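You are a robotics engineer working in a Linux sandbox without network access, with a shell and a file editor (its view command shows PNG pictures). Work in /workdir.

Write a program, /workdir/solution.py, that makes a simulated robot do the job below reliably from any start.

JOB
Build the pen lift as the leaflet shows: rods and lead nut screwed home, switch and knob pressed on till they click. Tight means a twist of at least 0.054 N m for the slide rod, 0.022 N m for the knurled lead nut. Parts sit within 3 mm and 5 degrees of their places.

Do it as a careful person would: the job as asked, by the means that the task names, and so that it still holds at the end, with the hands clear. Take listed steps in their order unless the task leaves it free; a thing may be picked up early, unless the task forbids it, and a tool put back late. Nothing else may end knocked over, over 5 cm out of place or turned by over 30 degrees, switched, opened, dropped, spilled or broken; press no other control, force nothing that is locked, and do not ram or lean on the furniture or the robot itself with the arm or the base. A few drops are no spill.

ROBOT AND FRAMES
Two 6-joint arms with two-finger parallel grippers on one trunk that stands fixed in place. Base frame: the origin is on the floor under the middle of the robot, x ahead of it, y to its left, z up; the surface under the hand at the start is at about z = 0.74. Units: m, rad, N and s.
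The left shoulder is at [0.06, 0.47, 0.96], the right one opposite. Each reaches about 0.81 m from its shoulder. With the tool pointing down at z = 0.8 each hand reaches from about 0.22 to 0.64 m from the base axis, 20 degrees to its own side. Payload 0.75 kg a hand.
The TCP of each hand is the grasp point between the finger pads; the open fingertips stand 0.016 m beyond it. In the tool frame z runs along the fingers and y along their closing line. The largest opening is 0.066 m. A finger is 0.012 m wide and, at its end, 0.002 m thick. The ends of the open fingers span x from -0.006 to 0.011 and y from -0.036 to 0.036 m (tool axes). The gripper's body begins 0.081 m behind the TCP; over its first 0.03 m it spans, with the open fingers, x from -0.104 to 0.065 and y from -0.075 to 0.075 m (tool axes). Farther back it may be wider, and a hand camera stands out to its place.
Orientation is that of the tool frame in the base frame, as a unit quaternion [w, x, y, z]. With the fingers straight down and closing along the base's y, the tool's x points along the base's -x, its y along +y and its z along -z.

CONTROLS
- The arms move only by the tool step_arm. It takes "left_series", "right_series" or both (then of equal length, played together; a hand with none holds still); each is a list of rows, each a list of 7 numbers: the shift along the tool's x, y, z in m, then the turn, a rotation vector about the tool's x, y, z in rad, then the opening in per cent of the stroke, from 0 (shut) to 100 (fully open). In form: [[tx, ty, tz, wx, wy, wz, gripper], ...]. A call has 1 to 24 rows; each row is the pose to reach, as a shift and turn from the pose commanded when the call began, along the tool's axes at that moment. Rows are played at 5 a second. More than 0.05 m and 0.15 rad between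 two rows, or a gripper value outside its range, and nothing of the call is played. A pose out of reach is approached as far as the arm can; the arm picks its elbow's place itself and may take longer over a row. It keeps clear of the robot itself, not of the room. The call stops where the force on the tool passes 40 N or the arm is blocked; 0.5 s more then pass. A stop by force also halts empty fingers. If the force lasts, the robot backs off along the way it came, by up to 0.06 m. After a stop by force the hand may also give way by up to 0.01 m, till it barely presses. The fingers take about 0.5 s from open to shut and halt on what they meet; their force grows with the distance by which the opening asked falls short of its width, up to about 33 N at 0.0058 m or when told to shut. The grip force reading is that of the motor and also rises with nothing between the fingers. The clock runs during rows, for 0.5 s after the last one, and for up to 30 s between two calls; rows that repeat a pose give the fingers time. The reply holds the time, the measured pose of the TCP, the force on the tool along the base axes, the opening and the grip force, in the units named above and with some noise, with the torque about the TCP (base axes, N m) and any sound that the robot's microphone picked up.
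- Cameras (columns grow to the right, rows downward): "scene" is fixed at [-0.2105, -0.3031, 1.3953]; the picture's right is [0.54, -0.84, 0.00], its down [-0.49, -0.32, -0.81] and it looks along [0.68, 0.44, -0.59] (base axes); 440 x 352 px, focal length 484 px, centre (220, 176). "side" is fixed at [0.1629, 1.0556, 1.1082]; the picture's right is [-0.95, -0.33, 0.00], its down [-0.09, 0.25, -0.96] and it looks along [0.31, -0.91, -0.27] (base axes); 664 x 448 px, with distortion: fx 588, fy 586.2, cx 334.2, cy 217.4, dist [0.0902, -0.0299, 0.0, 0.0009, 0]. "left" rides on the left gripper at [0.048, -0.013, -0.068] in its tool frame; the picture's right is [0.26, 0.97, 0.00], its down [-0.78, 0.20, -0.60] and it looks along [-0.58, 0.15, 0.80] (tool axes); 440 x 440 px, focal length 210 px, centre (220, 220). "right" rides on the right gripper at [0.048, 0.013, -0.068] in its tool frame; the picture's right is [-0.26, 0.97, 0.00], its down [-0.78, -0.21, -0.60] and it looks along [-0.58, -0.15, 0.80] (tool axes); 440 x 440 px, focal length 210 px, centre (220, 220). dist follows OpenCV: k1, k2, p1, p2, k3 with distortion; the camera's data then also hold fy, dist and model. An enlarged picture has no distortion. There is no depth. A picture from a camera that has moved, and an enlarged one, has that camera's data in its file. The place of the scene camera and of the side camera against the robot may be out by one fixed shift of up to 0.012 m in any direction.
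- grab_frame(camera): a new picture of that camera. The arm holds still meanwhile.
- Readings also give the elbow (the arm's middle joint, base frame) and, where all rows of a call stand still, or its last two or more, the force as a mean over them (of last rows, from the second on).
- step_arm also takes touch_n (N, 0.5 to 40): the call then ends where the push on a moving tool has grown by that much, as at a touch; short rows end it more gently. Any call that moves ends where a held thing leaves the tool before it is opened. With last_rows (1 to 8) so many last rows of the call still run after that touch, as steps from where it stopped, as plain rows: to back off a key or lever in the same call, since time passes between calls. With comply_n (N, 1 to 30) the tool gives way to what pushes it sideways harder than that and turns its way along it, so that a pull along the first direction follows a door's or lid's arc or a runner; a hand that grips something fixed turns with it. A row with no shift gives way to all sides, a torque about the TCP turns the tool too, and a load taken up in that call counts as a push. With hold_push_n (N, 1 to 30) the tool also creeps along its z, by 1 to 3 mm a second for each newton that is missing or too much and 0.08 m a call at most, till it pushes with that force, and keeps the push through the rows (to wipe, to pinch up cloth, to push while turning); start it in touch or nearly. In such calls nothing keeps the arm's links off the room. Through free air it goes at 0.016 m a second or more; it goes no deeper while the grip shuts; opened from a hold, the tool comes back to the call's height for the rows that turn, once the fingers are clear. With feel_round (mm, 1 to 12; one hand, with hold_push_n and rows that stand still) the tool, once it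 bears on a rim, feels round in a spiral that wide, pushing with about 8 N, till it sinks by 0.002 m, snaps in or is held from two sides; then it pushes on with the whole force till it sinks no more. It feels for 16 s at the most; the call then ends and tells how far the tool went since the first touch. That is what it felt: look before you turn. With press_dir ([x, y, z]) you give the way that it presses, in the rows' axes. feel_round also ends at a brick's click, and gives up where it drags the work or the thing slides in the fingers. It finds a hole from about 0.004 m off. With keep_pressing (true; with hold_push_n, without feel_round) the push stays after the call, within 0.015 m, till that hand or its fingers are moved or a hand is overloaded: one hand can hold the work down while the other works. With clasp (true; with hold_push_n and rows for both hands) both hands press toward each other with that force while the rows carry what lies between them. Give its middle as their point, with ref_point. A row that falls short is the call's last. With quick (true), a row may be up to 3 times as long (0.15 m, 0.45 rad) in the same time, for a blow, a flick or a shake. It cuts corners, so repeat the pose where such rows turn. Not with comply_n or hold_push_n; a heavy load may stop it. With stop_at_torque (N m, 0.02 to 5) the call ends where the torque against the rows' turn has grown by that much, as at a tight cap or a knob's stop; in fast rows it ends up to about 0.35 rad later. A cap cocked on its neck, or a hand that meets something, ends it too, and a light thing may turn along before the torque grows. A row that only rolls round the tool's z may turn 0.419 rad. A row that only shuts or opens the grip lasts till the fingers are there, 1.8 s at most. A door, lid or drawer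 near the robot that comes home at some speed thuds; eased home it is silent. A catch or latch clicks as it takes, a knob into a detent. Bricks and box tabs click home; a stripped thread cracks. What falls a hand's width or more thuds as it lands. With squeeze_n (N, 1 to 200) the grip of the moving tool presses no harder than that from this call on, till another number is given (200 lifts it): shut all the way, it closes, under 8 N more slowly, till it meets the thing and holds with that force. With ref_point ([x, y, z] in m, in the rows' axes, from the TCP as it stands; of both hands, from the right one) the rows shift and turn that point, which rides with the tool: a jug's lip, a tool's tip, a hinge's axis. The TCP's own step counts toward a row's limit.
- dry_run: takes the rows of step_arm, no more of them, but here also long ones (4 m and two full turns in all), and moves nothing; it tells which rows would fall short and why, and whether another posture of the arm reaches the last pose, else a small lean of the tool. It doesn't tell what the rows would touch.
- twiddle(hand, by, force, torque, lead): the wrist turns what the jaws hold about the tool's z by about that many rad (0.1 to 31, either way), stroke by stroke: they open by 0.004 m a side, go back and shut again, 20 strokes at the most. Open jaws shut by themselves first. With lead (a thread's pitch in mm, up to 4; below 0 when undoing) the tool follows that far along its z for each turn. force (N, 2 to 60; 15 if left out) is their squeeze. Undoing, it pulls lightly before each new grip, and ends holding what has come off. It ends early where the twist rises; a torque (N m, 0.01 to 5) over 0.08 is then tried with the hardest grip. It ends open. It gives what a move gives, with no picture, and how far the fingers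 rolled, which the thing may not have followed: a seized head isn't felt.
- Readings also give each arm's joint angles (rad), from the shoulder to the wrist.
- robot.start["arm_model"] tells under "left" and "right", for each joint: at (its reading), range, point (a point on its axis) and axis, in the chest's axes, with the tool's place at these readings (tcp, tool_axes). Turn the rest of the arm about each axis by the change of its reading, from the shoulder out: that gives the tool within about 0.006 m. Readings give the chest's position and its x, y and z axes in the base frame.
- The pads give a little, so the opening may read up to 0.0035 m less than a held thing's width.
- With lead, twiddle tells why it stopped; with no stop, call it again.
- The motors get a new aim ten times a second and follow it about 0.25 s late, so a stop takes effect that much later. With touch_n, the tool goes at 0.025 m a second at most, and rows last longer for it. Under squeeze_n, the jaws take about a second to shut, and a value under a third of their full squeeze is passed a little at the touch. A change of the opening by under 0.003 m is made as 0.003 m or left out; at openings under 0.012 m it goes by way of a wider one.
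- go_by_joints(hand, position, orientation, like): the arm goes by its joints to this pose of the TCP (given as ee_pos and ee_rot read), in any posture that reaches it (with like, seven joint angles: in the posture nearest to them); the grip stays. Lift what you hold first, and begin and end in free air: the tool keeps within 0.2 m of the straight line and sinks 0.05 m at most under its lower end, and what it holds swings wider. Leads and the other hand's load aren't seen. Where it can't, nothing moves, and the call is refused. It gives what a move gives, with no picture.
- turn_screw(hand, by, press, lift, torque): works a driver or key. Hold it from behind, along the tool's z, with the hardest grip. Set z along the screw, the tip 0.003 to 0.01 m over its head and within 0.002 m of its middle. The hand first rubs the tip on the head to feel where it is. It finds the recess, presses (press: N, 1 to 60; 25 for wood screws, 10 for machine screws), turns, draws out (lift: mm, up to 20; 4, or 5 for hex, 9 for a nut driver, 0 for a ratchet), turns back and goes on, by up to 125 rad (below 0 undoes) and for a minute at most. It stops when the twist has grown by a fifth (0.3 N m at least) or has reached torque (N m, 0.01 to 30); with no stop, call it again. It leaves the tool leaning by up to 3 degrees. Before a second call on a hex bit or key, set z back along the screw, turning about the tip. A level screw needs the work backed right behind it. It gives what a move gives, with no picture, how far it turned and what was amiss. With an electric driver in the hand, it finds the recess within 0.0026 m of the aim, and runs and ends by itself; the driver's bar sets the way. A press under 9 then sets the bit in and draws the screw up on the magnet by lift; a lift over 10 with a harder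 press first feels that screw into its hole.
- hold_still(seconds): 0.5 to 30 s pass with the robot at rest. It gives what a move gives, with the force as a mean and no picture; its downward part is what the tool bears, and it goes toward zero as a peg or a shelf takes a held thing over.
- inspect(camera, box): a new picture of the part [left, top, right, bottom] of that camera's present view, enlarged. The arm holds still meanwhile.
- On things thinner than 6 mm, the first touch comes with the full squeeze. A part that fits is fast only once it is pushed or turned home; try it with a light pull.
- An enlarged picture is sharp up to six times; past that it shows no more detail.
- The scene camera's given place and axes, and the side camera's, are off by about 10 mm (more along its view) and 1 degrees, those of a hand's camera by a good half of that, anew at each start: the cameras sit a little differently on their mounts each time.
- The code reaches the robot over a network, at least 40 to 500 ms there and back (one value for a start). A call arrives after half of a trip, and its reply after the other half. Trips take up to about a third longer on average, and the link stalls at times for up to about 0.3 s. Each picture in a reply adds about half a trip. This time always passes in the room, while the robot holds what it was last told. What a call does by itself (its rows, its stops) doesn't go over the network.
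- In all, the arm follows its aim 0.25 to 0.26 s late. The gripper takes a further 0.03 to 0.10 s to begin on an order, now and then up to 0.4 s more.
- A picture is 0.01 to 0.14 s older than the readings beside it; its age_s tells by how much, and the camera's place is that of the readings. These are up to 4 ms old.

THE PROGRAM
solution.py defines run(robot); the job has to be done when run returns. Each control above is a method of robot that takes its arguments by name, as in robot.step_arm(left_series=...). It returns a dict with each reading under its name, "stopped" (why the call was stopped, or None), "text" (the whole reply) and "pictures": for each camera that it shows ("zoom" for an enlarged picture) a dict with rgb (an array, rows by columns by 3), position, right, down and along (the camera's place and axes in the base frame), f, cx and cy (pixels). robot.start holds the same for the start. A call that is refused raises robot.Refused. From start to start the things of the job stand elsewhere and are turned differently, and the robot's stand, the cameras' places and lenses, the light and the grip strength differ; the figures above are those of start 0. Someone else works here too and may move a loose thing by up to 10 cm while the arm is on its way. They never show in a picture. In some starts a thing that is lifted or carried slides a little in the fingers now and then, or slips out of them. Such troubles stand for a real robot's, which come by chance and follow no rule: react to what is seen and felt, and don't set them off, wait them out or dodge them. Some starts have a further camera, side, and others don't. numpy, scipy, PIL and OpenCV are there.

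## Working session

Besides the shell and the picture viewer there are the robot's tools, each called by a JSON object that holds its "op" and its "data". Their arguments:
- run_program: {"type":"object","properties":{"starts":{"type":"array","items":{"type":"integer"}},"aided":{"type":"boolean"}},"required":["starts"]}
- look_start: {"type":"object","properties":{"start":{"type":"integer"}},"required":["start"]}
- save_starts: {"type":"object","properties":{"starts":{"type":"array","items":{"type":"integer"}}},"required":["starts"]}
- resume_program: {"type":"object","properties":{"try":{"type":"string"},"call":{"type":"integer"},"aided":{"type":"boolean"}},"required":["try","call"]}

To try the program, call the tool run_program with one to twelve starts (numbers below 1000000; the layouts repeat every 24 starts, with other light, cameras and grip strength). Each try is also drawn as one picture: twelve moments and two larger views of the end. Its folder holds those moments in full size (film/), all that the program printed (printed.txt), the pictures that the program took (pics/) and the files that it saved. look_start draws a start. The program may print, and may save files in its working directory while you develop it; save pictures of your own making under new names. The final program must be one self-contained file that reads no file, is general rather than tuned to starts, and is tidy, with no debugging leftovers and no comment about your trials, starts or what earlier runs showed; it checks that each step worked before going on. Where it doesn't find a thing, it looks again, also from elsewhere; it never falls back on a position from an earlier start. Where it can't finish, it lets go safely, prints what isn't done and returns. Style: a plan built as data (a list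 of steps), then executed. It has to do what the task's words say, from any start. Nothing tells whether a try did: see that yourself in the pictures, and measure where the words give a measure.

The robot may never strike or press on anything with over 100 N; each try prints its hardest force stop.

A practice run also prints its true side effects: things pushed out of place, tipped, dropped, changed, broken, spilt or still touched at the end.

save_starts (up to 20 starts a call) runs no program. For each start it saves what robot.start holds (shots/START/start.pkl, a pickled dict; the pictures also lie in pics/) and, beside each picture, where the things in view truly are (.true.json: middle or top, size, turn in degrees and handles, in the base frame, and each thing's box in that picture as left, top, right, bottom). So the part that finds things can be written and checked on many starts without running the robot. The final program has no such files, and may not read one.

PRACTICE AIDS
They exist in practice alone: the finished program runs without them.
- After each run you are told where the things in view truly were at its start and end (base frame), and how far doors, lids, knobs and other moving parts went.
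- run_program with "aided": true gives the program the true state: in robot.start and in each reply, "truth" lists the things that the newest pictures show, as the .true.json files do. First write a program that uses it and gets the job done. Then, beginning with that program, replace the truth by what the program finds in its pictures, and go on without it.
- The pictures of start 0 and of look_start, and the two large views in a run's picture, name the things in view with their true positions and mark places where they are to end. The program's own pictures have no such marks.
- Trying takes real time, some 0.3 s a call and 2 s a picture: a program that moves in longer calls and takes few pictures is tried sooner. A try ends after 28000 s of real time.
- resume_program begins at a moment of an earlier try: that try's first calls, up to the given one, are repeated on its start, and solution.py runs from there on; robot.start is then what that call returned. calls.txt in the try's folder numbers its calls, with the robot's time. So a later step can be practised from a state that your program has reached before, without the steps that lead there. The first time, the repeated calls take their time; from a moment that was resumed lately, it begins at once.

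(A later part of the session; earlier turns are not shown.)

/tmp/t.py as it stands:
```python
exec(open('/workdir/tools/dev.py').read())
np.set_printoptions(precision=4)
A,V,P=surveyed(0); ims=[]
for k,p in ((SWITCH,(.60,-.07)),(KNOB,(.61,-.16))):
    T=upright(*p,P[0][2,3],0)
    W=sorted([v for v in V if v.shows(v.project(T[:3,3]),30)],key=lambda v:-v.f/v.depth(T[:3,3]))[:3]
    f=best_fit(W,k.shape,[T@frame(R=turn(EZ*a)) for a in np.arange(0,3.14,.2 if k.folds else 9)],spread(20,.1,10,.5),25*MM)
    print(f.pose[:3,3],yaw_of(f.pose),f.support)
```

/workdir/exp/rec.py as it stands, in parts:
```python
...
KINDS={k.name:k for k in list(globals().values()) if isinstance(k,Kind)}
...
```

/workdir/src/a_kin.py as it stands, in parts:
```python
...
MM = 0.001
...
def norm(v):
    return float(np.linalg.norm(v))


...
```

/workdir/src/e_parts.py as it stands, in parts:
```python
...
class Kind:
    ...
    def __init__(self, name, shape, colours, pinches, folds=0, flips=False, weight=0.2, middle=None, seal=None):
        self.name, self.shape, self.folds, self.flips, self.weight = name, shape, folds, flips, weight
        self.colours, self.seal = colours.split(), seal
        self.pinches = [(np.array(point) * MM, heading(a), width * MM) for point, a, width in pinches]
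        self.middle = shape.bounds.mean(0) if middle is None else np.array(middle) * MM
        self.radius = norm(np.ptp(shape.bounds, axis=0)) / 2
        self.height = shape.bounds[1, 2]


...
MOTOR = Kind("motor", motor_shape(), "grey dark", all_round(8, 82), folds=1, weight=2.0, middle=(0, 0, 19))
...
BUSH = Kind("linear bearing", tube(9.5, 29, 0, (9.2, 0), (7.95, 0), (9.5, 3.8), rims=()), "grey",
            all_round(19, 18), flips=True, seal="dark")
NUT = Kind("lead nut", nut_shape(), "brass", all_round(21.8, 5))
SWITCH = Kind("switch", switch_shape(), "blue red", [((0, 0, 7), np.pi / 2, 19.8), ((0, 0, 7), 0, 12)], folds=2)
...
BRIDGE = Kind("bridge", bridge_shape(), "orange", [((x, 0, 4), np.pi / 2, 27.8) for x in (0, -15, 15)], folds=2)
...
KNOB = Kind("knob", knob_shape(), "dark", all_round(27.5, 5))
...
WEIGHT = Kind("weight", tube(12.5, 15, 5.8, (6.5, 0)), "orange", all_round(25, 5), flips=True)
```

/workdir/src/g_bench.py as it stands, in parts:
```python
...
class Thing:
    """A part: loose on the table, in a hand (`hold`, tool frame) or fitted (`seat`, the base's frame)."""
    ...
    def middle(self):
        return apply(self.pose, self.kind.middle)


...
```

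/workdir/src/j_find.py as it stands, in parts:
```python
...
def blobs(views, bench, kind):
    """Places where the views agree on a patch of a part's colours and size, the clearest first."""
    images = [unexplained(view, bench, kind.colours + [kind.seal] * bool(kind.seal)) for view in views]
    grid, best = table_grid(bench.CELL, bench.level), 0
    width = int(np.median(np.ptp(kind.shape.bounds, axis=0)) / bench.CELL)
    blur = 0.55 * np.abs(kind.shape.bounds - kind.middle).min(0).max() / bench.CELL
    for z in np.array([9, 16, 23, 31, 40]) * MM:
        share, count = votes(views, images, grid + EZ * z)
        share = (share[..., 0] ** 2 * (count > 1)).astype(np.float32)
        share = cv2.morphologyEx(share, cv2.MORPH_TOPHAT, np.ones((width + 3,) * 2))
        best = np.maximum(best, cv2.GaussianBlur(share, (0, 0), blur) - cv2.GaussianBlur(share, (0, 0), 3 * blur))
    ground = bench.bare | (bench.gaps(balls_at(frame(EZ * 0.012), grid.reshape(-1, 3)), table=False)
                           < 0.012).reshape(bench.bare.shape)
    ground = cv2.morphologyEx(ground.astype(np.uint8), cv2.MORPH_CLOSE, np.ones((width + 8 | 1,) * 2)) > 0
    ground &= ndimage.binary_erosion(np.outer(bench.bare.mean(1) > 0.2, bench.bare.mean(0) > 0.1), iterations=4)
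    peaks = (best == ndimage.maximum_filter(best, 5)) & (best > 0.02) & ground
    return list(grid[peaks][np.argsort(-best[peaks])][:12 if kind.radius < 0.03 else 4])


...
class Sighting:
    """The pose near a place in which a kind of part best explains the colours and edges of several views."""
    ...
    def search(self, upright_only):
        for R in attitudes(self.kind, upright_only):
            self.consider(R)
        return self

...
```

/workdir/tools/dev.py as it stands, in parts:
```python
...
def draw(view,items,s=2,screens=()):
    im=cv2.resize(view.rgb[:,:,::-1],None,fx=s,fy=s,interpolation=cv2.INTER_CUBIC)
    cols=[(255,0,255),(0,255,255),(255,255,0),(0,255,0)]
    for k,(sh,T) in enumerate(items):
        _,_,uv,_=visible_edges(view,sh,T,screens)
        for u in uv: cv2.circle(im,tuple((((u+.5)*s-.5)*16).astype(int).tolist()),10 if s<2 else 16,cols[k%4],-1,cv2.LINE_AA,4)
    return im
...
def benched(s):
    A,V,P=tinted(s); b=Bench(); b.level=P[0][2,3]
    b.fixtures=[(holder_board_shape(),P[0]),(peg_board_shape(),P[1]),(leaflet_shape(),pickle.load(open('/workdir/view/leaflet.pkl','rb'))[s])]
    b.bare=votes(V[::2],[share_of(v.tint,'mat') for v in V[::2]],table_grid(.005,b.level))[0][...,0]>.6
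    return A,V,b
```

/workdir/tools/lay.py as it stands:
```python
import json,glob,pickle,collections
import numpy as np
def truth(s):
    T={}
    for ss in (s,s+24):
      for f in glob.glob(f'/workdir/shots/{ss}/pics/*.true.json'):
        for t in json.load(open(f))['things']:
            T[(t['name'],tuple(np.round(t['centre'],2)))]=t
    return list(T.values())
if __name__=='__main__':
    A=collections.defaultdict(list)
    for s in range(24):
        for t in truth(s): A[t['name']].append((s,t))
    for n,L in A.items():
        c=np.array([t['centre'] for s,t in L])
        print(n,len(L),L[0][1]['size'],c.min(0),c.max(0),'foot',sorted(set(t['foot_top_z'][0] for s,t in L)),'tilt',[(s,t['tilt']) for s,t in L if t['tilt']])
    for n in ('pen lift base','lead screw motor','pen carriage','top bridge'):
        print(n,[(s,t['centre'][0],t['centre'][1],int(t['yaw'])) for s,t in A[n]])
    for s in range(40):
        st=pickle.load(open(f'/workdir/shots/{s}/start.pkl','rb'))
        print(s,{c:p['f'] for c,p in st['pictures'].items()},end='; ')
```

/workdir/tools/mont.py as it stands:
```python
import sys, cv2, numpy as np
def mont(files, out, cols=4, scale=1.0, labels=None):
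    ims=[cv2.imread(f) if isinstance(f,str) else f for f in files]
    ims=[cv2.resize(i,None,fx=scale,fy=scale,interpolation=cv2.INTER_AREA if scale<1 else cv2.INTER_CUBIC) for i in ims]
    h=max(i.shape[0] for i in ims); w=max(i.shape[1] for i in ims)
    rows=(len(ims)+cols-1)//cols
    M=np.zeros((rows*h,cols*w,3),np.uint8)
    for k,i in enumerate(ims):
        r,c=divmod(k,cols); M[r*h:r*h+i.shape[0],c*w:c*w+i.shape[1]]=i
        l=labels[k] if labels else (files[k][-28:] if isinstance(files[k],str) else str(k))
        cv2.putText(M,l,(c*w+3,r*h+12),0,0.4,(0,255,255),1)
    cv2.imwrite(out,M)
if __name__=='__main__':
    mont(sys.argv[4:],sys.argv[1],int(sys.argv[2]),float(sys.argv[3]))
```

```bash
cd /workdir; sed -i 's/self.height = shape.bounds\[1, 2\]/self.height = float(shape.bounds[1, 2])/' src/e_parts.py; cat > tools/par.sh <<'EOF'
#!/bin/bash
export OMP_NUM_THREADS=1 OPENBLAS_NUM_THREADS=1; cd /workdir; t=$1; shift; L=("$@"); [ $# = 0 ] && L=($(seq 0 23)); n=$(( (${#L[@]}+1)/2 ))
python3 tools/$t.py ${L[@]:0:$n} > /tmp/f1 2>&1 &
python3 tools/$t.py ${L[@]:$n} > /tmp/f2 2>&1; wait; cat /tmp/f1 /tmp/f2
EOF
chmod +x tools/par.sh; tools/par.sh t_find
```

```text
0 33s bridge 1.23/4 t6 z9 [d1 t7 z9] | pen 0.81/3 t0 z9 [d2 t0 z9] | slide rod 0.73/4 t0 z9 [d1 t0 z9] | red bearing 1.01/4 t12 z9 [d3 t0 z14] | linear bearing 0.99/4 t9 z9 [d4 t0 z9] | linear bearing 0.92/3 t9 z-0 [d1 t0 z0] MISS motor[(0.5, [0.67, 0.55]), (0.42, [0.45, 0.48])] slide rod[(0.72, [0.51, 0.45]), (0.42, [0.46, 0.48])] ('lead screw motor', [0.67, 0.546], 0) ('slide rod', [0.511, 0.453], 0)
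1 31s slide rod 0.76/3 t0 z9 [d1 t0 z9] | pen 0.74/4 t0 z9 [d0 t0 z9] MISS motor[(0.51, [0.66, 0.52]), (0.36, [0.37, -0.08])] slide rod[(0.67, [0.46, 0.34]), (0.45, [0.65, 0.51])] ('lead screw motor', [0.658, 0.515], 0) ('slide rod', [0.463, 0.342], 0)
2 38s pen 0.76/4 t0 z9 [d2 t0 z9] | slide rod 0.74/4 t0 z9 [d1 t0 z9] | red bearing 0.84/4 t0 z13 [d3 t0 z14] | linear bearing 0.73/4 t28 z9 [d193 t0 z0] MISS slide rod[(0.6, [0.57, 0.28]), (0.47, [0.51, 0.31])] ('linear bearing', [0.698, -0.215], 0) ('slide rod', [0.567, 0.281], 0)
3 41s slide rod 0.83/4 t0 z9 [d3 t0 z9] | slide rod 0.76/2 t9 z-0 [d386 t0 z9] | red bearing 1.10/4 t0 z9 [d4 t0 z14] | linear bearing 0.94/4 t18 z-0 [d3 t0 z0] MISS pen[(0.67, [0.47, 0.33])] linear bearing[(0.65, [0.47, -0.05]), (0.49, [0.64, -0.15])] ('linear bearing', [0.302, 0.085], 0) ('plotter pen', [0.465, 0.334], 0) ('slide rod', [0.529, 0.401], 0)
4 33s base 1.11/4 t0 z0 [d11 t0 z0] | motor 0.96/4 t0 z0 [d14 t0 z0] | carriage 1.18/4 t0 z9 [d12 t0 z9] | bridge 1.15/4 t12 z0 [d9 t12 z0] | pen 0.81/4 t0 z9 [d11 t0 z9] | slide rod 0.79/3 t0 z9 [d12 t0 z9] | slide rod 0.74/4 t0 z9 [d11 t0 z9] | bumper 1.21/4 t0 z0 [d9 t0 z0] | stop sleeve 1.19/3 t0 z9 [d13 t0 z9] | stop sleeve 1.06/3 t0 z0 [d11 t0 z0] | red bearing 0.98/4 t12 z9 [d8 t0 z14] | linear bearing 0.95/3 t0 z0 [d9 t0 z0] | knob 1.02/4 t34 z-0[ 0.54 -0.14] | lead nut 0.91/4 t179 z0 [d8 t0 z0] 
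5 39s motor 0.94/4 t90 z0 [d5 t90 z0] | bridge 1.11/4 t180 z18 [d4 t2 z16] | pen 0.78/4 t0 z9 [d5 t0 z9] | slide rod 0.75/4 t0 z0 [d8 t0 z9] | red bearing 0.99/4 t11 z9 [d3 t0 z14] | weight 1.01/4 t25 z-0 [d4 t28 z0] | bumper 1.01/4 t47 z-0 [d5 t45 z-2] | linear bearing 0.96/4 t15 z-0 [d6 t0 z0] MISS slide rod[(0.68, [0.52, 0.29]), (0.57, [0.63, 0.3])] bumper[] ('rubber bumper', [0.462, -0.109], 0) ('slide rod', [0.526, 0.29], 0)
6 35s motor 0.93/4 t0 z4 [d0 t0 z0] | bridge 1.09/4 t0 z19 [d0 t3 z16] | pen 0.76/4 t0 z9 [d0 t0 z9] | slide rod 0.75/3 t0 z9 [d0 t0 z9] | slide rod 0.74/4 t0 z9 [d1 t0 z9] | red bearing 0.95/4 t17 z12 [d2 t0 z14] | bumper 0.93/3 t62 z9 [d4 t0 z9] 
7 30s bridge 1.20/4 t12 z0 [d3 t13 z1] | slide rod 0.84/4 t0 z9 [d2 t0 z9] | pen 0.81/4 t0 z9 [d1 t0 z9] | slide rod 0.73/4 t0 z9 [d2 t0 z9] | linear bearing 0.93/4 t7 z9 [d4 t0 z9] | linear bearing 0.93/4 t7 z-0 [d3 t0 z0] 
8 26s base 1.13/4 t0 z0 [d10 t0 z0] | bridge 1.19/4 t14 z9 [d11 t16 z9] | pen 0.81/4 t0 z9 [d9 t0 z9] | slide rod 0.77/4 t0 z9 [d10 t0 z9] | slide rod 0.74/4 t0 z9 [d9 t0 z9] | bumper 1.21/4 t0 z9 [d12 t0 z9] | bumper 1.20/4 t0 z9 [d11 t0 z9] | weight 1.16/4 t0 z0 [d11 t0 z0] | stop sleeve 1.16/2 t0 z0 [d9 t0 z0] | red bearing 1.05/4 t10 z9 [d12 t0 z14] | lead nut 1.00/4 t0 z0 [d11 t0 z0] | linear bearing 0.94/4 t0 z0 [d9 t0 z0] MISS motor[(0.51, [0.66, 0.55]), (0.35, [0.44, 0.48])] ('lead screw motor', [0.651, 0.543], 0)
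9 29s bridge 1.20/3 t19 z9 [d6 t20 z9] | pen 0.80/4 t0 z9 [d6 t0 z9] | slide rod 0.75/4 t0 z9 [d6 t0 z9] | slide rod 0.75/4 t4 z9 [d8 t0 z9] MISS linear bearing[(0.65, [0.32, 0.17]), (0.59, [0.43, -0.15])] ('linear bearing', [0.624, -0.225], 0) ('linear bearing', [0.588, -0.335], 0)
10 29s bridge 1.17/4 t12 z0 [d2 t12 z0] | pen 0.84/3 t0 z9 [d3 t0 z9] | slide rod 0.80/4 t0 z9 [d3 t0 z9] | red bearing 1.00/4 t21 z9 [d4 t0 z14] | weight 0.96/3 t0 z0 [d0 t39 z-3] | linear bearing 0.85/4 t90 z-0 [d4 t90 z-2] MISS slide rod[(0.68, [0.52, 0.38]), (0.44, [0.59, -0.1])] ('slide rod', [0.517, 0.377], 0)
11 35s pen 0.74/4 t0 z9 [d0 t0 z9] | slide rod 0.76/4 t0 z9 [d1 t0 z9] | slide rod 0.73/4 t0 z9 [d1 t0 z9] | lead nut 0.79/4 t0 z0 [d0 t0 z0] MISS motor[(0.49, [0.68, 0.49]), (0.4, [0.33, 0.46])] ('lead screw motor', [0.671, 0.481], 0)
12 35s motor 0.98/4 t0 z0 [d11 t0 z0] | bridge 1.19/4 t14 z0 [d7 t15 z0] | slide rod 0.78/3 t0 z9 [d8 t0 z9] | pen 0.74/4 t0 z9 [d7 t0 z9] | stop sleeve 1.07/4 t0 z0 [d10 t0 z0] | lead nut 0.92/4 t35 z-0 [d4 t35 z-3] | linear bearing 0.88/4 t0 z12 [d4 t0 z9] | linear bearing 0.84/4 t90 z-0 [d7 t90 z-4] MISS slide rod[(0.68, [0.47, 0.51]), (0.49, [0.59, 0.58])] ('slide rod', [0.476, 0.505], 0)
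13 33s bridge 1.11/4 t167 z0 [d9 t11 z0] | slide rod 0.80/3 t0 z9 [d6 t0 z9] | bumper 1.22/4 t0 z9 [d11 t0 z9] | bumper 1.17/4 t0 z9 [d10 t0 z9] | weight 1.10/4 t0 z3 [d13 t0 z0] | lead nut 1.02/4 t0 z0 [d9 t0 z0] | red bearing 0.96/4 t0 z15 [d11 t0 z14] | linear bearing 0.90/4 t0 z0 [d9 t0 z0] MISS pen[(0.72, [0.41, 0.35])] slide rod[(0.66, [0.47, 0.36]), (0.4, [0.4, 0.44])] linear bearing[(0.62, [0.43, -0.04]), (0.39, [0.21, 0.59])] ('linear bearing', [0.558, 0.068], 0) ('plotter pen', [0.401, 0.346], 0) ('slide rod', [0.465, 0.353], 0)
14 35s bridge 1.15/3 t5 z9 [d0 t4 z9] | slide rod 0.78/4 t0 z9 [d2 t0 z9] | slide rod 0.73/4 t2 z9 [d0 t0 z9] | weight 1.08/4 t31 z-0 [d0 t29 z-1] | linear bearing 0.86/4 t7 z-0 [d0 t0 z0] | linear bearing 0.75/4 t0 z0 [d1 t0 z0] 
15 33s bridge 1.18/4 t24 z9 [d2 t25 z9] | slide rod 0.86/4 t4 z9 [d2 t0 z9] | pen 0.84/3 t0 z9 [d2 t0 z9] | red bearing 0.95/4 t15 z9 [d3 t0 z14] | bumper 1.09/4 t40 z-0 [d1 t39 z-1] MISS slide rod[(0.6, [0.54, 0.39]), (0.58, [0.6, 0.3])] ('slide rod', [0.54, 0.388], 0)
16 35s bridge 1.16/4 t5 z0 [d2 t6 z0] | pen 0.77/4 t0 z9 [d2 t0 z9] | slide rod 0.74/4 t0 z9 [d2 t0 z9] | slide rod 0.73/4 t3 z9 [d4 t0 z9] | red bearing 1.07/4 t16 z9 [d1 t0 z14] | linear bearing 0.76/4 t0 z9 [d293 t0 z0]  ('linear bearing', [0.596, 0.165], 0)
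17 34s bridge 1.24/4 t8 z9 [d0 t5 z9] | slide rod 0.81/4 t5 z9 [d6 t0 z9] | slide rod 0.79/4 t0 z9 [d1 t0 z9] | linear bearing 0.89/4 t11 z-0 [d0 t0 z0] MISS pen[(0.71, [0.44, 0.28])] ('plotter pen', [0.442, 0.281], 0)
18 36s bridge 1.18/4 t5 z9 [d3 t4 z8] | slide rod 0.81/3 t0 z9 [d6 t0 z9] | pen 0.73/4 t0 z9 [d5 t0 z9] | slide rod 0.73/4 t0 z9 [d5 t0 z9] | bumper 1.06/4 t38 z-0 [d3 t36 z-2] | red bearing 0.97/4 t0 z9 [d1 t0 z14] | weight 1.00/4 t26 z-0 [d4 t26 z-1] | linear bearing 0.93/4 t21 z9 [d5 t0 z9] | switch 0.83/4 t35 z0[ 0.5  -0.19] | linear bearing 0.78/4 t0 z0 [d3 t0 z0] 
19 39s slide rod 0.80/3 t0 z9 [d3 t0 z9] | lead nut 0.88/4 t90 z-0 [d3 t90 z-2] MISS pen[(0.69, [0.41, 0.34])] slide rod[(0.71, [0.48, 0.34]), (0.5, [0.57, 0.24])] ('plotter pen', [0.412, 0.338], 0) ('slide rod', [0.476, 0.34], 0)
20 25s carriage 1.15/4 t5 z0 [d4 t5 z-1] | bridge 1.20/4 t13 z0 [d3 t13 z2] | slide rod 0.82/4 t6 z9 [d3 t0 z9] | slide rod 0.73/4 t0 z9 [d4 t0 z9] | red bearing 1.01/4 t0 z9 [d3 t0 z14] 
21 29s bridge 1.23/3 t4 z0 [d3 t5 z0] | pen 0.80/4 t0 z9 [d3 t0 z9] | slide rod 0.76/4 t3 z9 [d6 t0 z9] | lead nut 0.94/2 t16 z-0 [d2 t0 z0] | red bearing 0.91/4 t14 z12 [d3 t0 z14] | linear bearing 0.79/4 t7 z-0 [d3 t0 z0] MISS slide rod[(0.65, [0.49, 0.19]), (0.43, [0.34, -0.28])] ('slide rod', [0.495, 0.186], 0)
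22 31s bridge 1.17/4 t7 z0 [d4 t8 z2] | pen 0.82/4 t0 z9 [d4 t0 z9] | slide rod 0.78/3 t0 z9 [d4 t0 z9] | slide rod 0.76/4 t0 z9 [d5 t0 z9] | linear bearing 0.97/4 t9 z9 [d6 t0 z9] | bumper 0.96/4 t0 z0 [d4 t37 z-1] | lead nut 0.93/4 t36 z-0 [d5 t37 z-1] 
23 25s bridge 1.25/3 t4 z0 [d0 t4 z0] | slide rod 0.76/4 t0 z9 [d2 t0 z9] | lead nut 0.99/2 t11 z-0 [d1 t0 z0] | linear bearing 0.99/4 t10 z9 [d0 t0 z9] | red bearing 0.95/4 t10 z9 [d1 t0 z14] | knob 1.00/4 t36 z-0[0.57 0.05] MISS pen[(0.71, [0.44, 0.45])] slide rod[(0.71, [0.51, 0.45]), (0.47, [0.73, 0.05])] ('plotter pen', [0.442, 0.451], 0) ('slide rod', [0.506, 0.454], 0)
```

```bash
cd /workdir; cat >> tools/dev.py <<'EOF'
def found(s,b):
    b.things=[Thing(KINDS[n],T) for n,T in pickle.load(open(f'/workdir/view/found{s}.pkl','rb'))]; b.base=b.things[0]; return b.things
EOF
cat > /tmp/a.py <<'EOF'
exec(open('/workdir/tools/dev.py').read())
ims=[];lab=[]
for s,k,p in [(2,BUSH,(.698,-.215)),(3,BUSH,(.302,.085)),(9,BUSH,(.624,-.225)),(9,BUSH,(.588,-.335)),(13,BUSH,(.558,.068)),(16,BUSH,(.596,.165)),(4,NUT,None),(13,BRIDGE,None),(4,KNOB,None),(18,SWITCH,None),(10,WEIGHT,None),(0,MOTOR,(.67,.546))]:
    A,V,b=benched(s); F=found(s,b)
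    if p is None: p=[t for t in F if t.kind is k][0].middle[:2]
    b.things=[t for t in F if t.kind.radius>.03 and t.kind is not k]
    C=blobs(V,b,k); d=[norm(c[:2]-p) for c in C]; i=int(np.argmin(d)); place=C[i] if d[i]<.02 else np.r_[p,b.level]
    x=Sighting(V,b,k,place).search(True); print(s,k.name,'rank',i,len(C),round(d[i]/MM),'%.2f'%x.score,[int(v.f) for v in x.views], BEST[tuple(np.round((np.array(p)-[.16,-.6])/.005).astype(int))])
    for j in range(4): ims.append(cv2.resize(draw(x.cuts[j],[(k.shape,x.pose)],2),(180,180)) if j<len(x.cuts) else np.zeros((180,180,3),np.uint8)); lab.append(str(s))
mont(ims,'view/m.png',8,1,lab)
EOF
python3 /tmp/a.py
```

```text
Traceback (most recent call last):
  File "/tmp/a.py", line 8, in <module>
    x=Sighting(V,b,k,place).search(True); print(s,k.name,'rank',i,len(C),round(d[i]/MM),'%.2f'%x.score,[int(v.f) for v in x.views], BEST[tuple(np.round((np.array(p)-[.16,-.6])/.005).astype(int))])
                                                                                                                                    ^^^^
NameError: name 'BEST' is not defined
```

View /workdir/view/m.png

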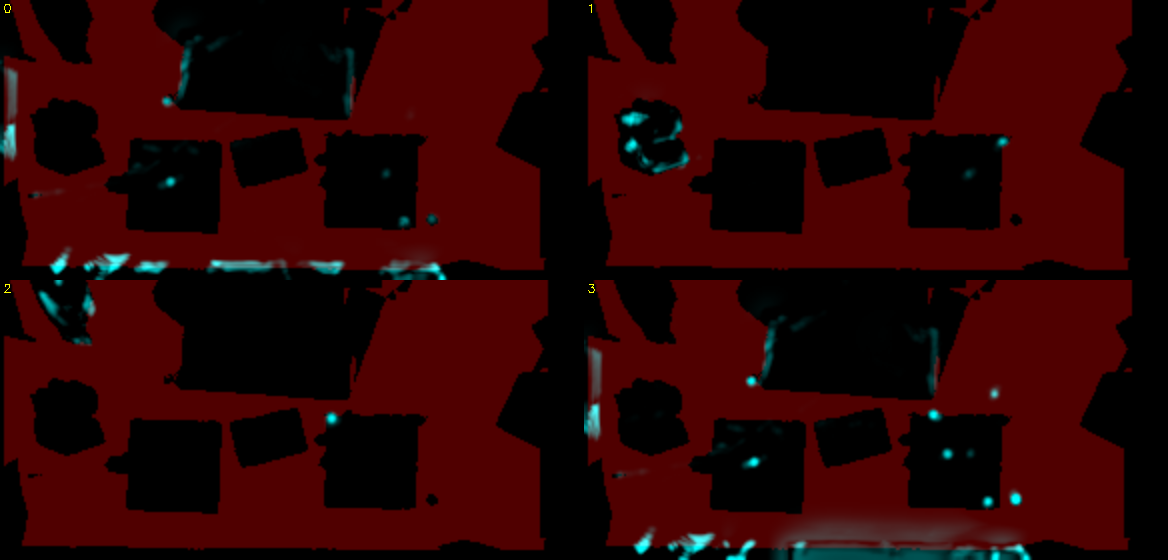

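```bash
cd /workdir; sed -i 's/^    ground = bench.bare |/    globals()["BEST"] = best  #D\n&/' src/j_find.py; rm view/m.png; python3 /tmp/a.py
```

```text
2 linear bearing rank 6 12 3 0.65 [210, 210, 210, 210] 0.1781677
3 linear bearing rank 11 12 191 0.93 [420, 210, 210] 0.033119403
9 linear bearing rank 9 12 11 0.87 [420, 420, 210, 210] 0.221703
9 linear bearing rank 8 12 12 0.78 [420, 210, 210] 0.26439
13 linear bearing rank 9 12 10 0.86 [420, 420, 420, 210] 0.17331971
16 linear bearing rank 9 12 1 0.89 [420, 420, 420, 210] 0.31044704
4 lead nut rank 0 1 2 0.90 [420, 210, 210, 210] 0.5003093
13 bridge rank 0 2 3 0.85 [420, 420, 420, 420] 0.23863141
4 knob rank 0 8 4 0.90 [420, 420, 420, 210] 0.5673399
18 switch rank 0 5 3 0.67 [420, 420, 210, 210] 0.31346512
10 weight rank 0 1 2 0.94 [420, 420, 420] 0.58285797
0 motor rank 0 4 1 0.49 [420] 0.6383693
```

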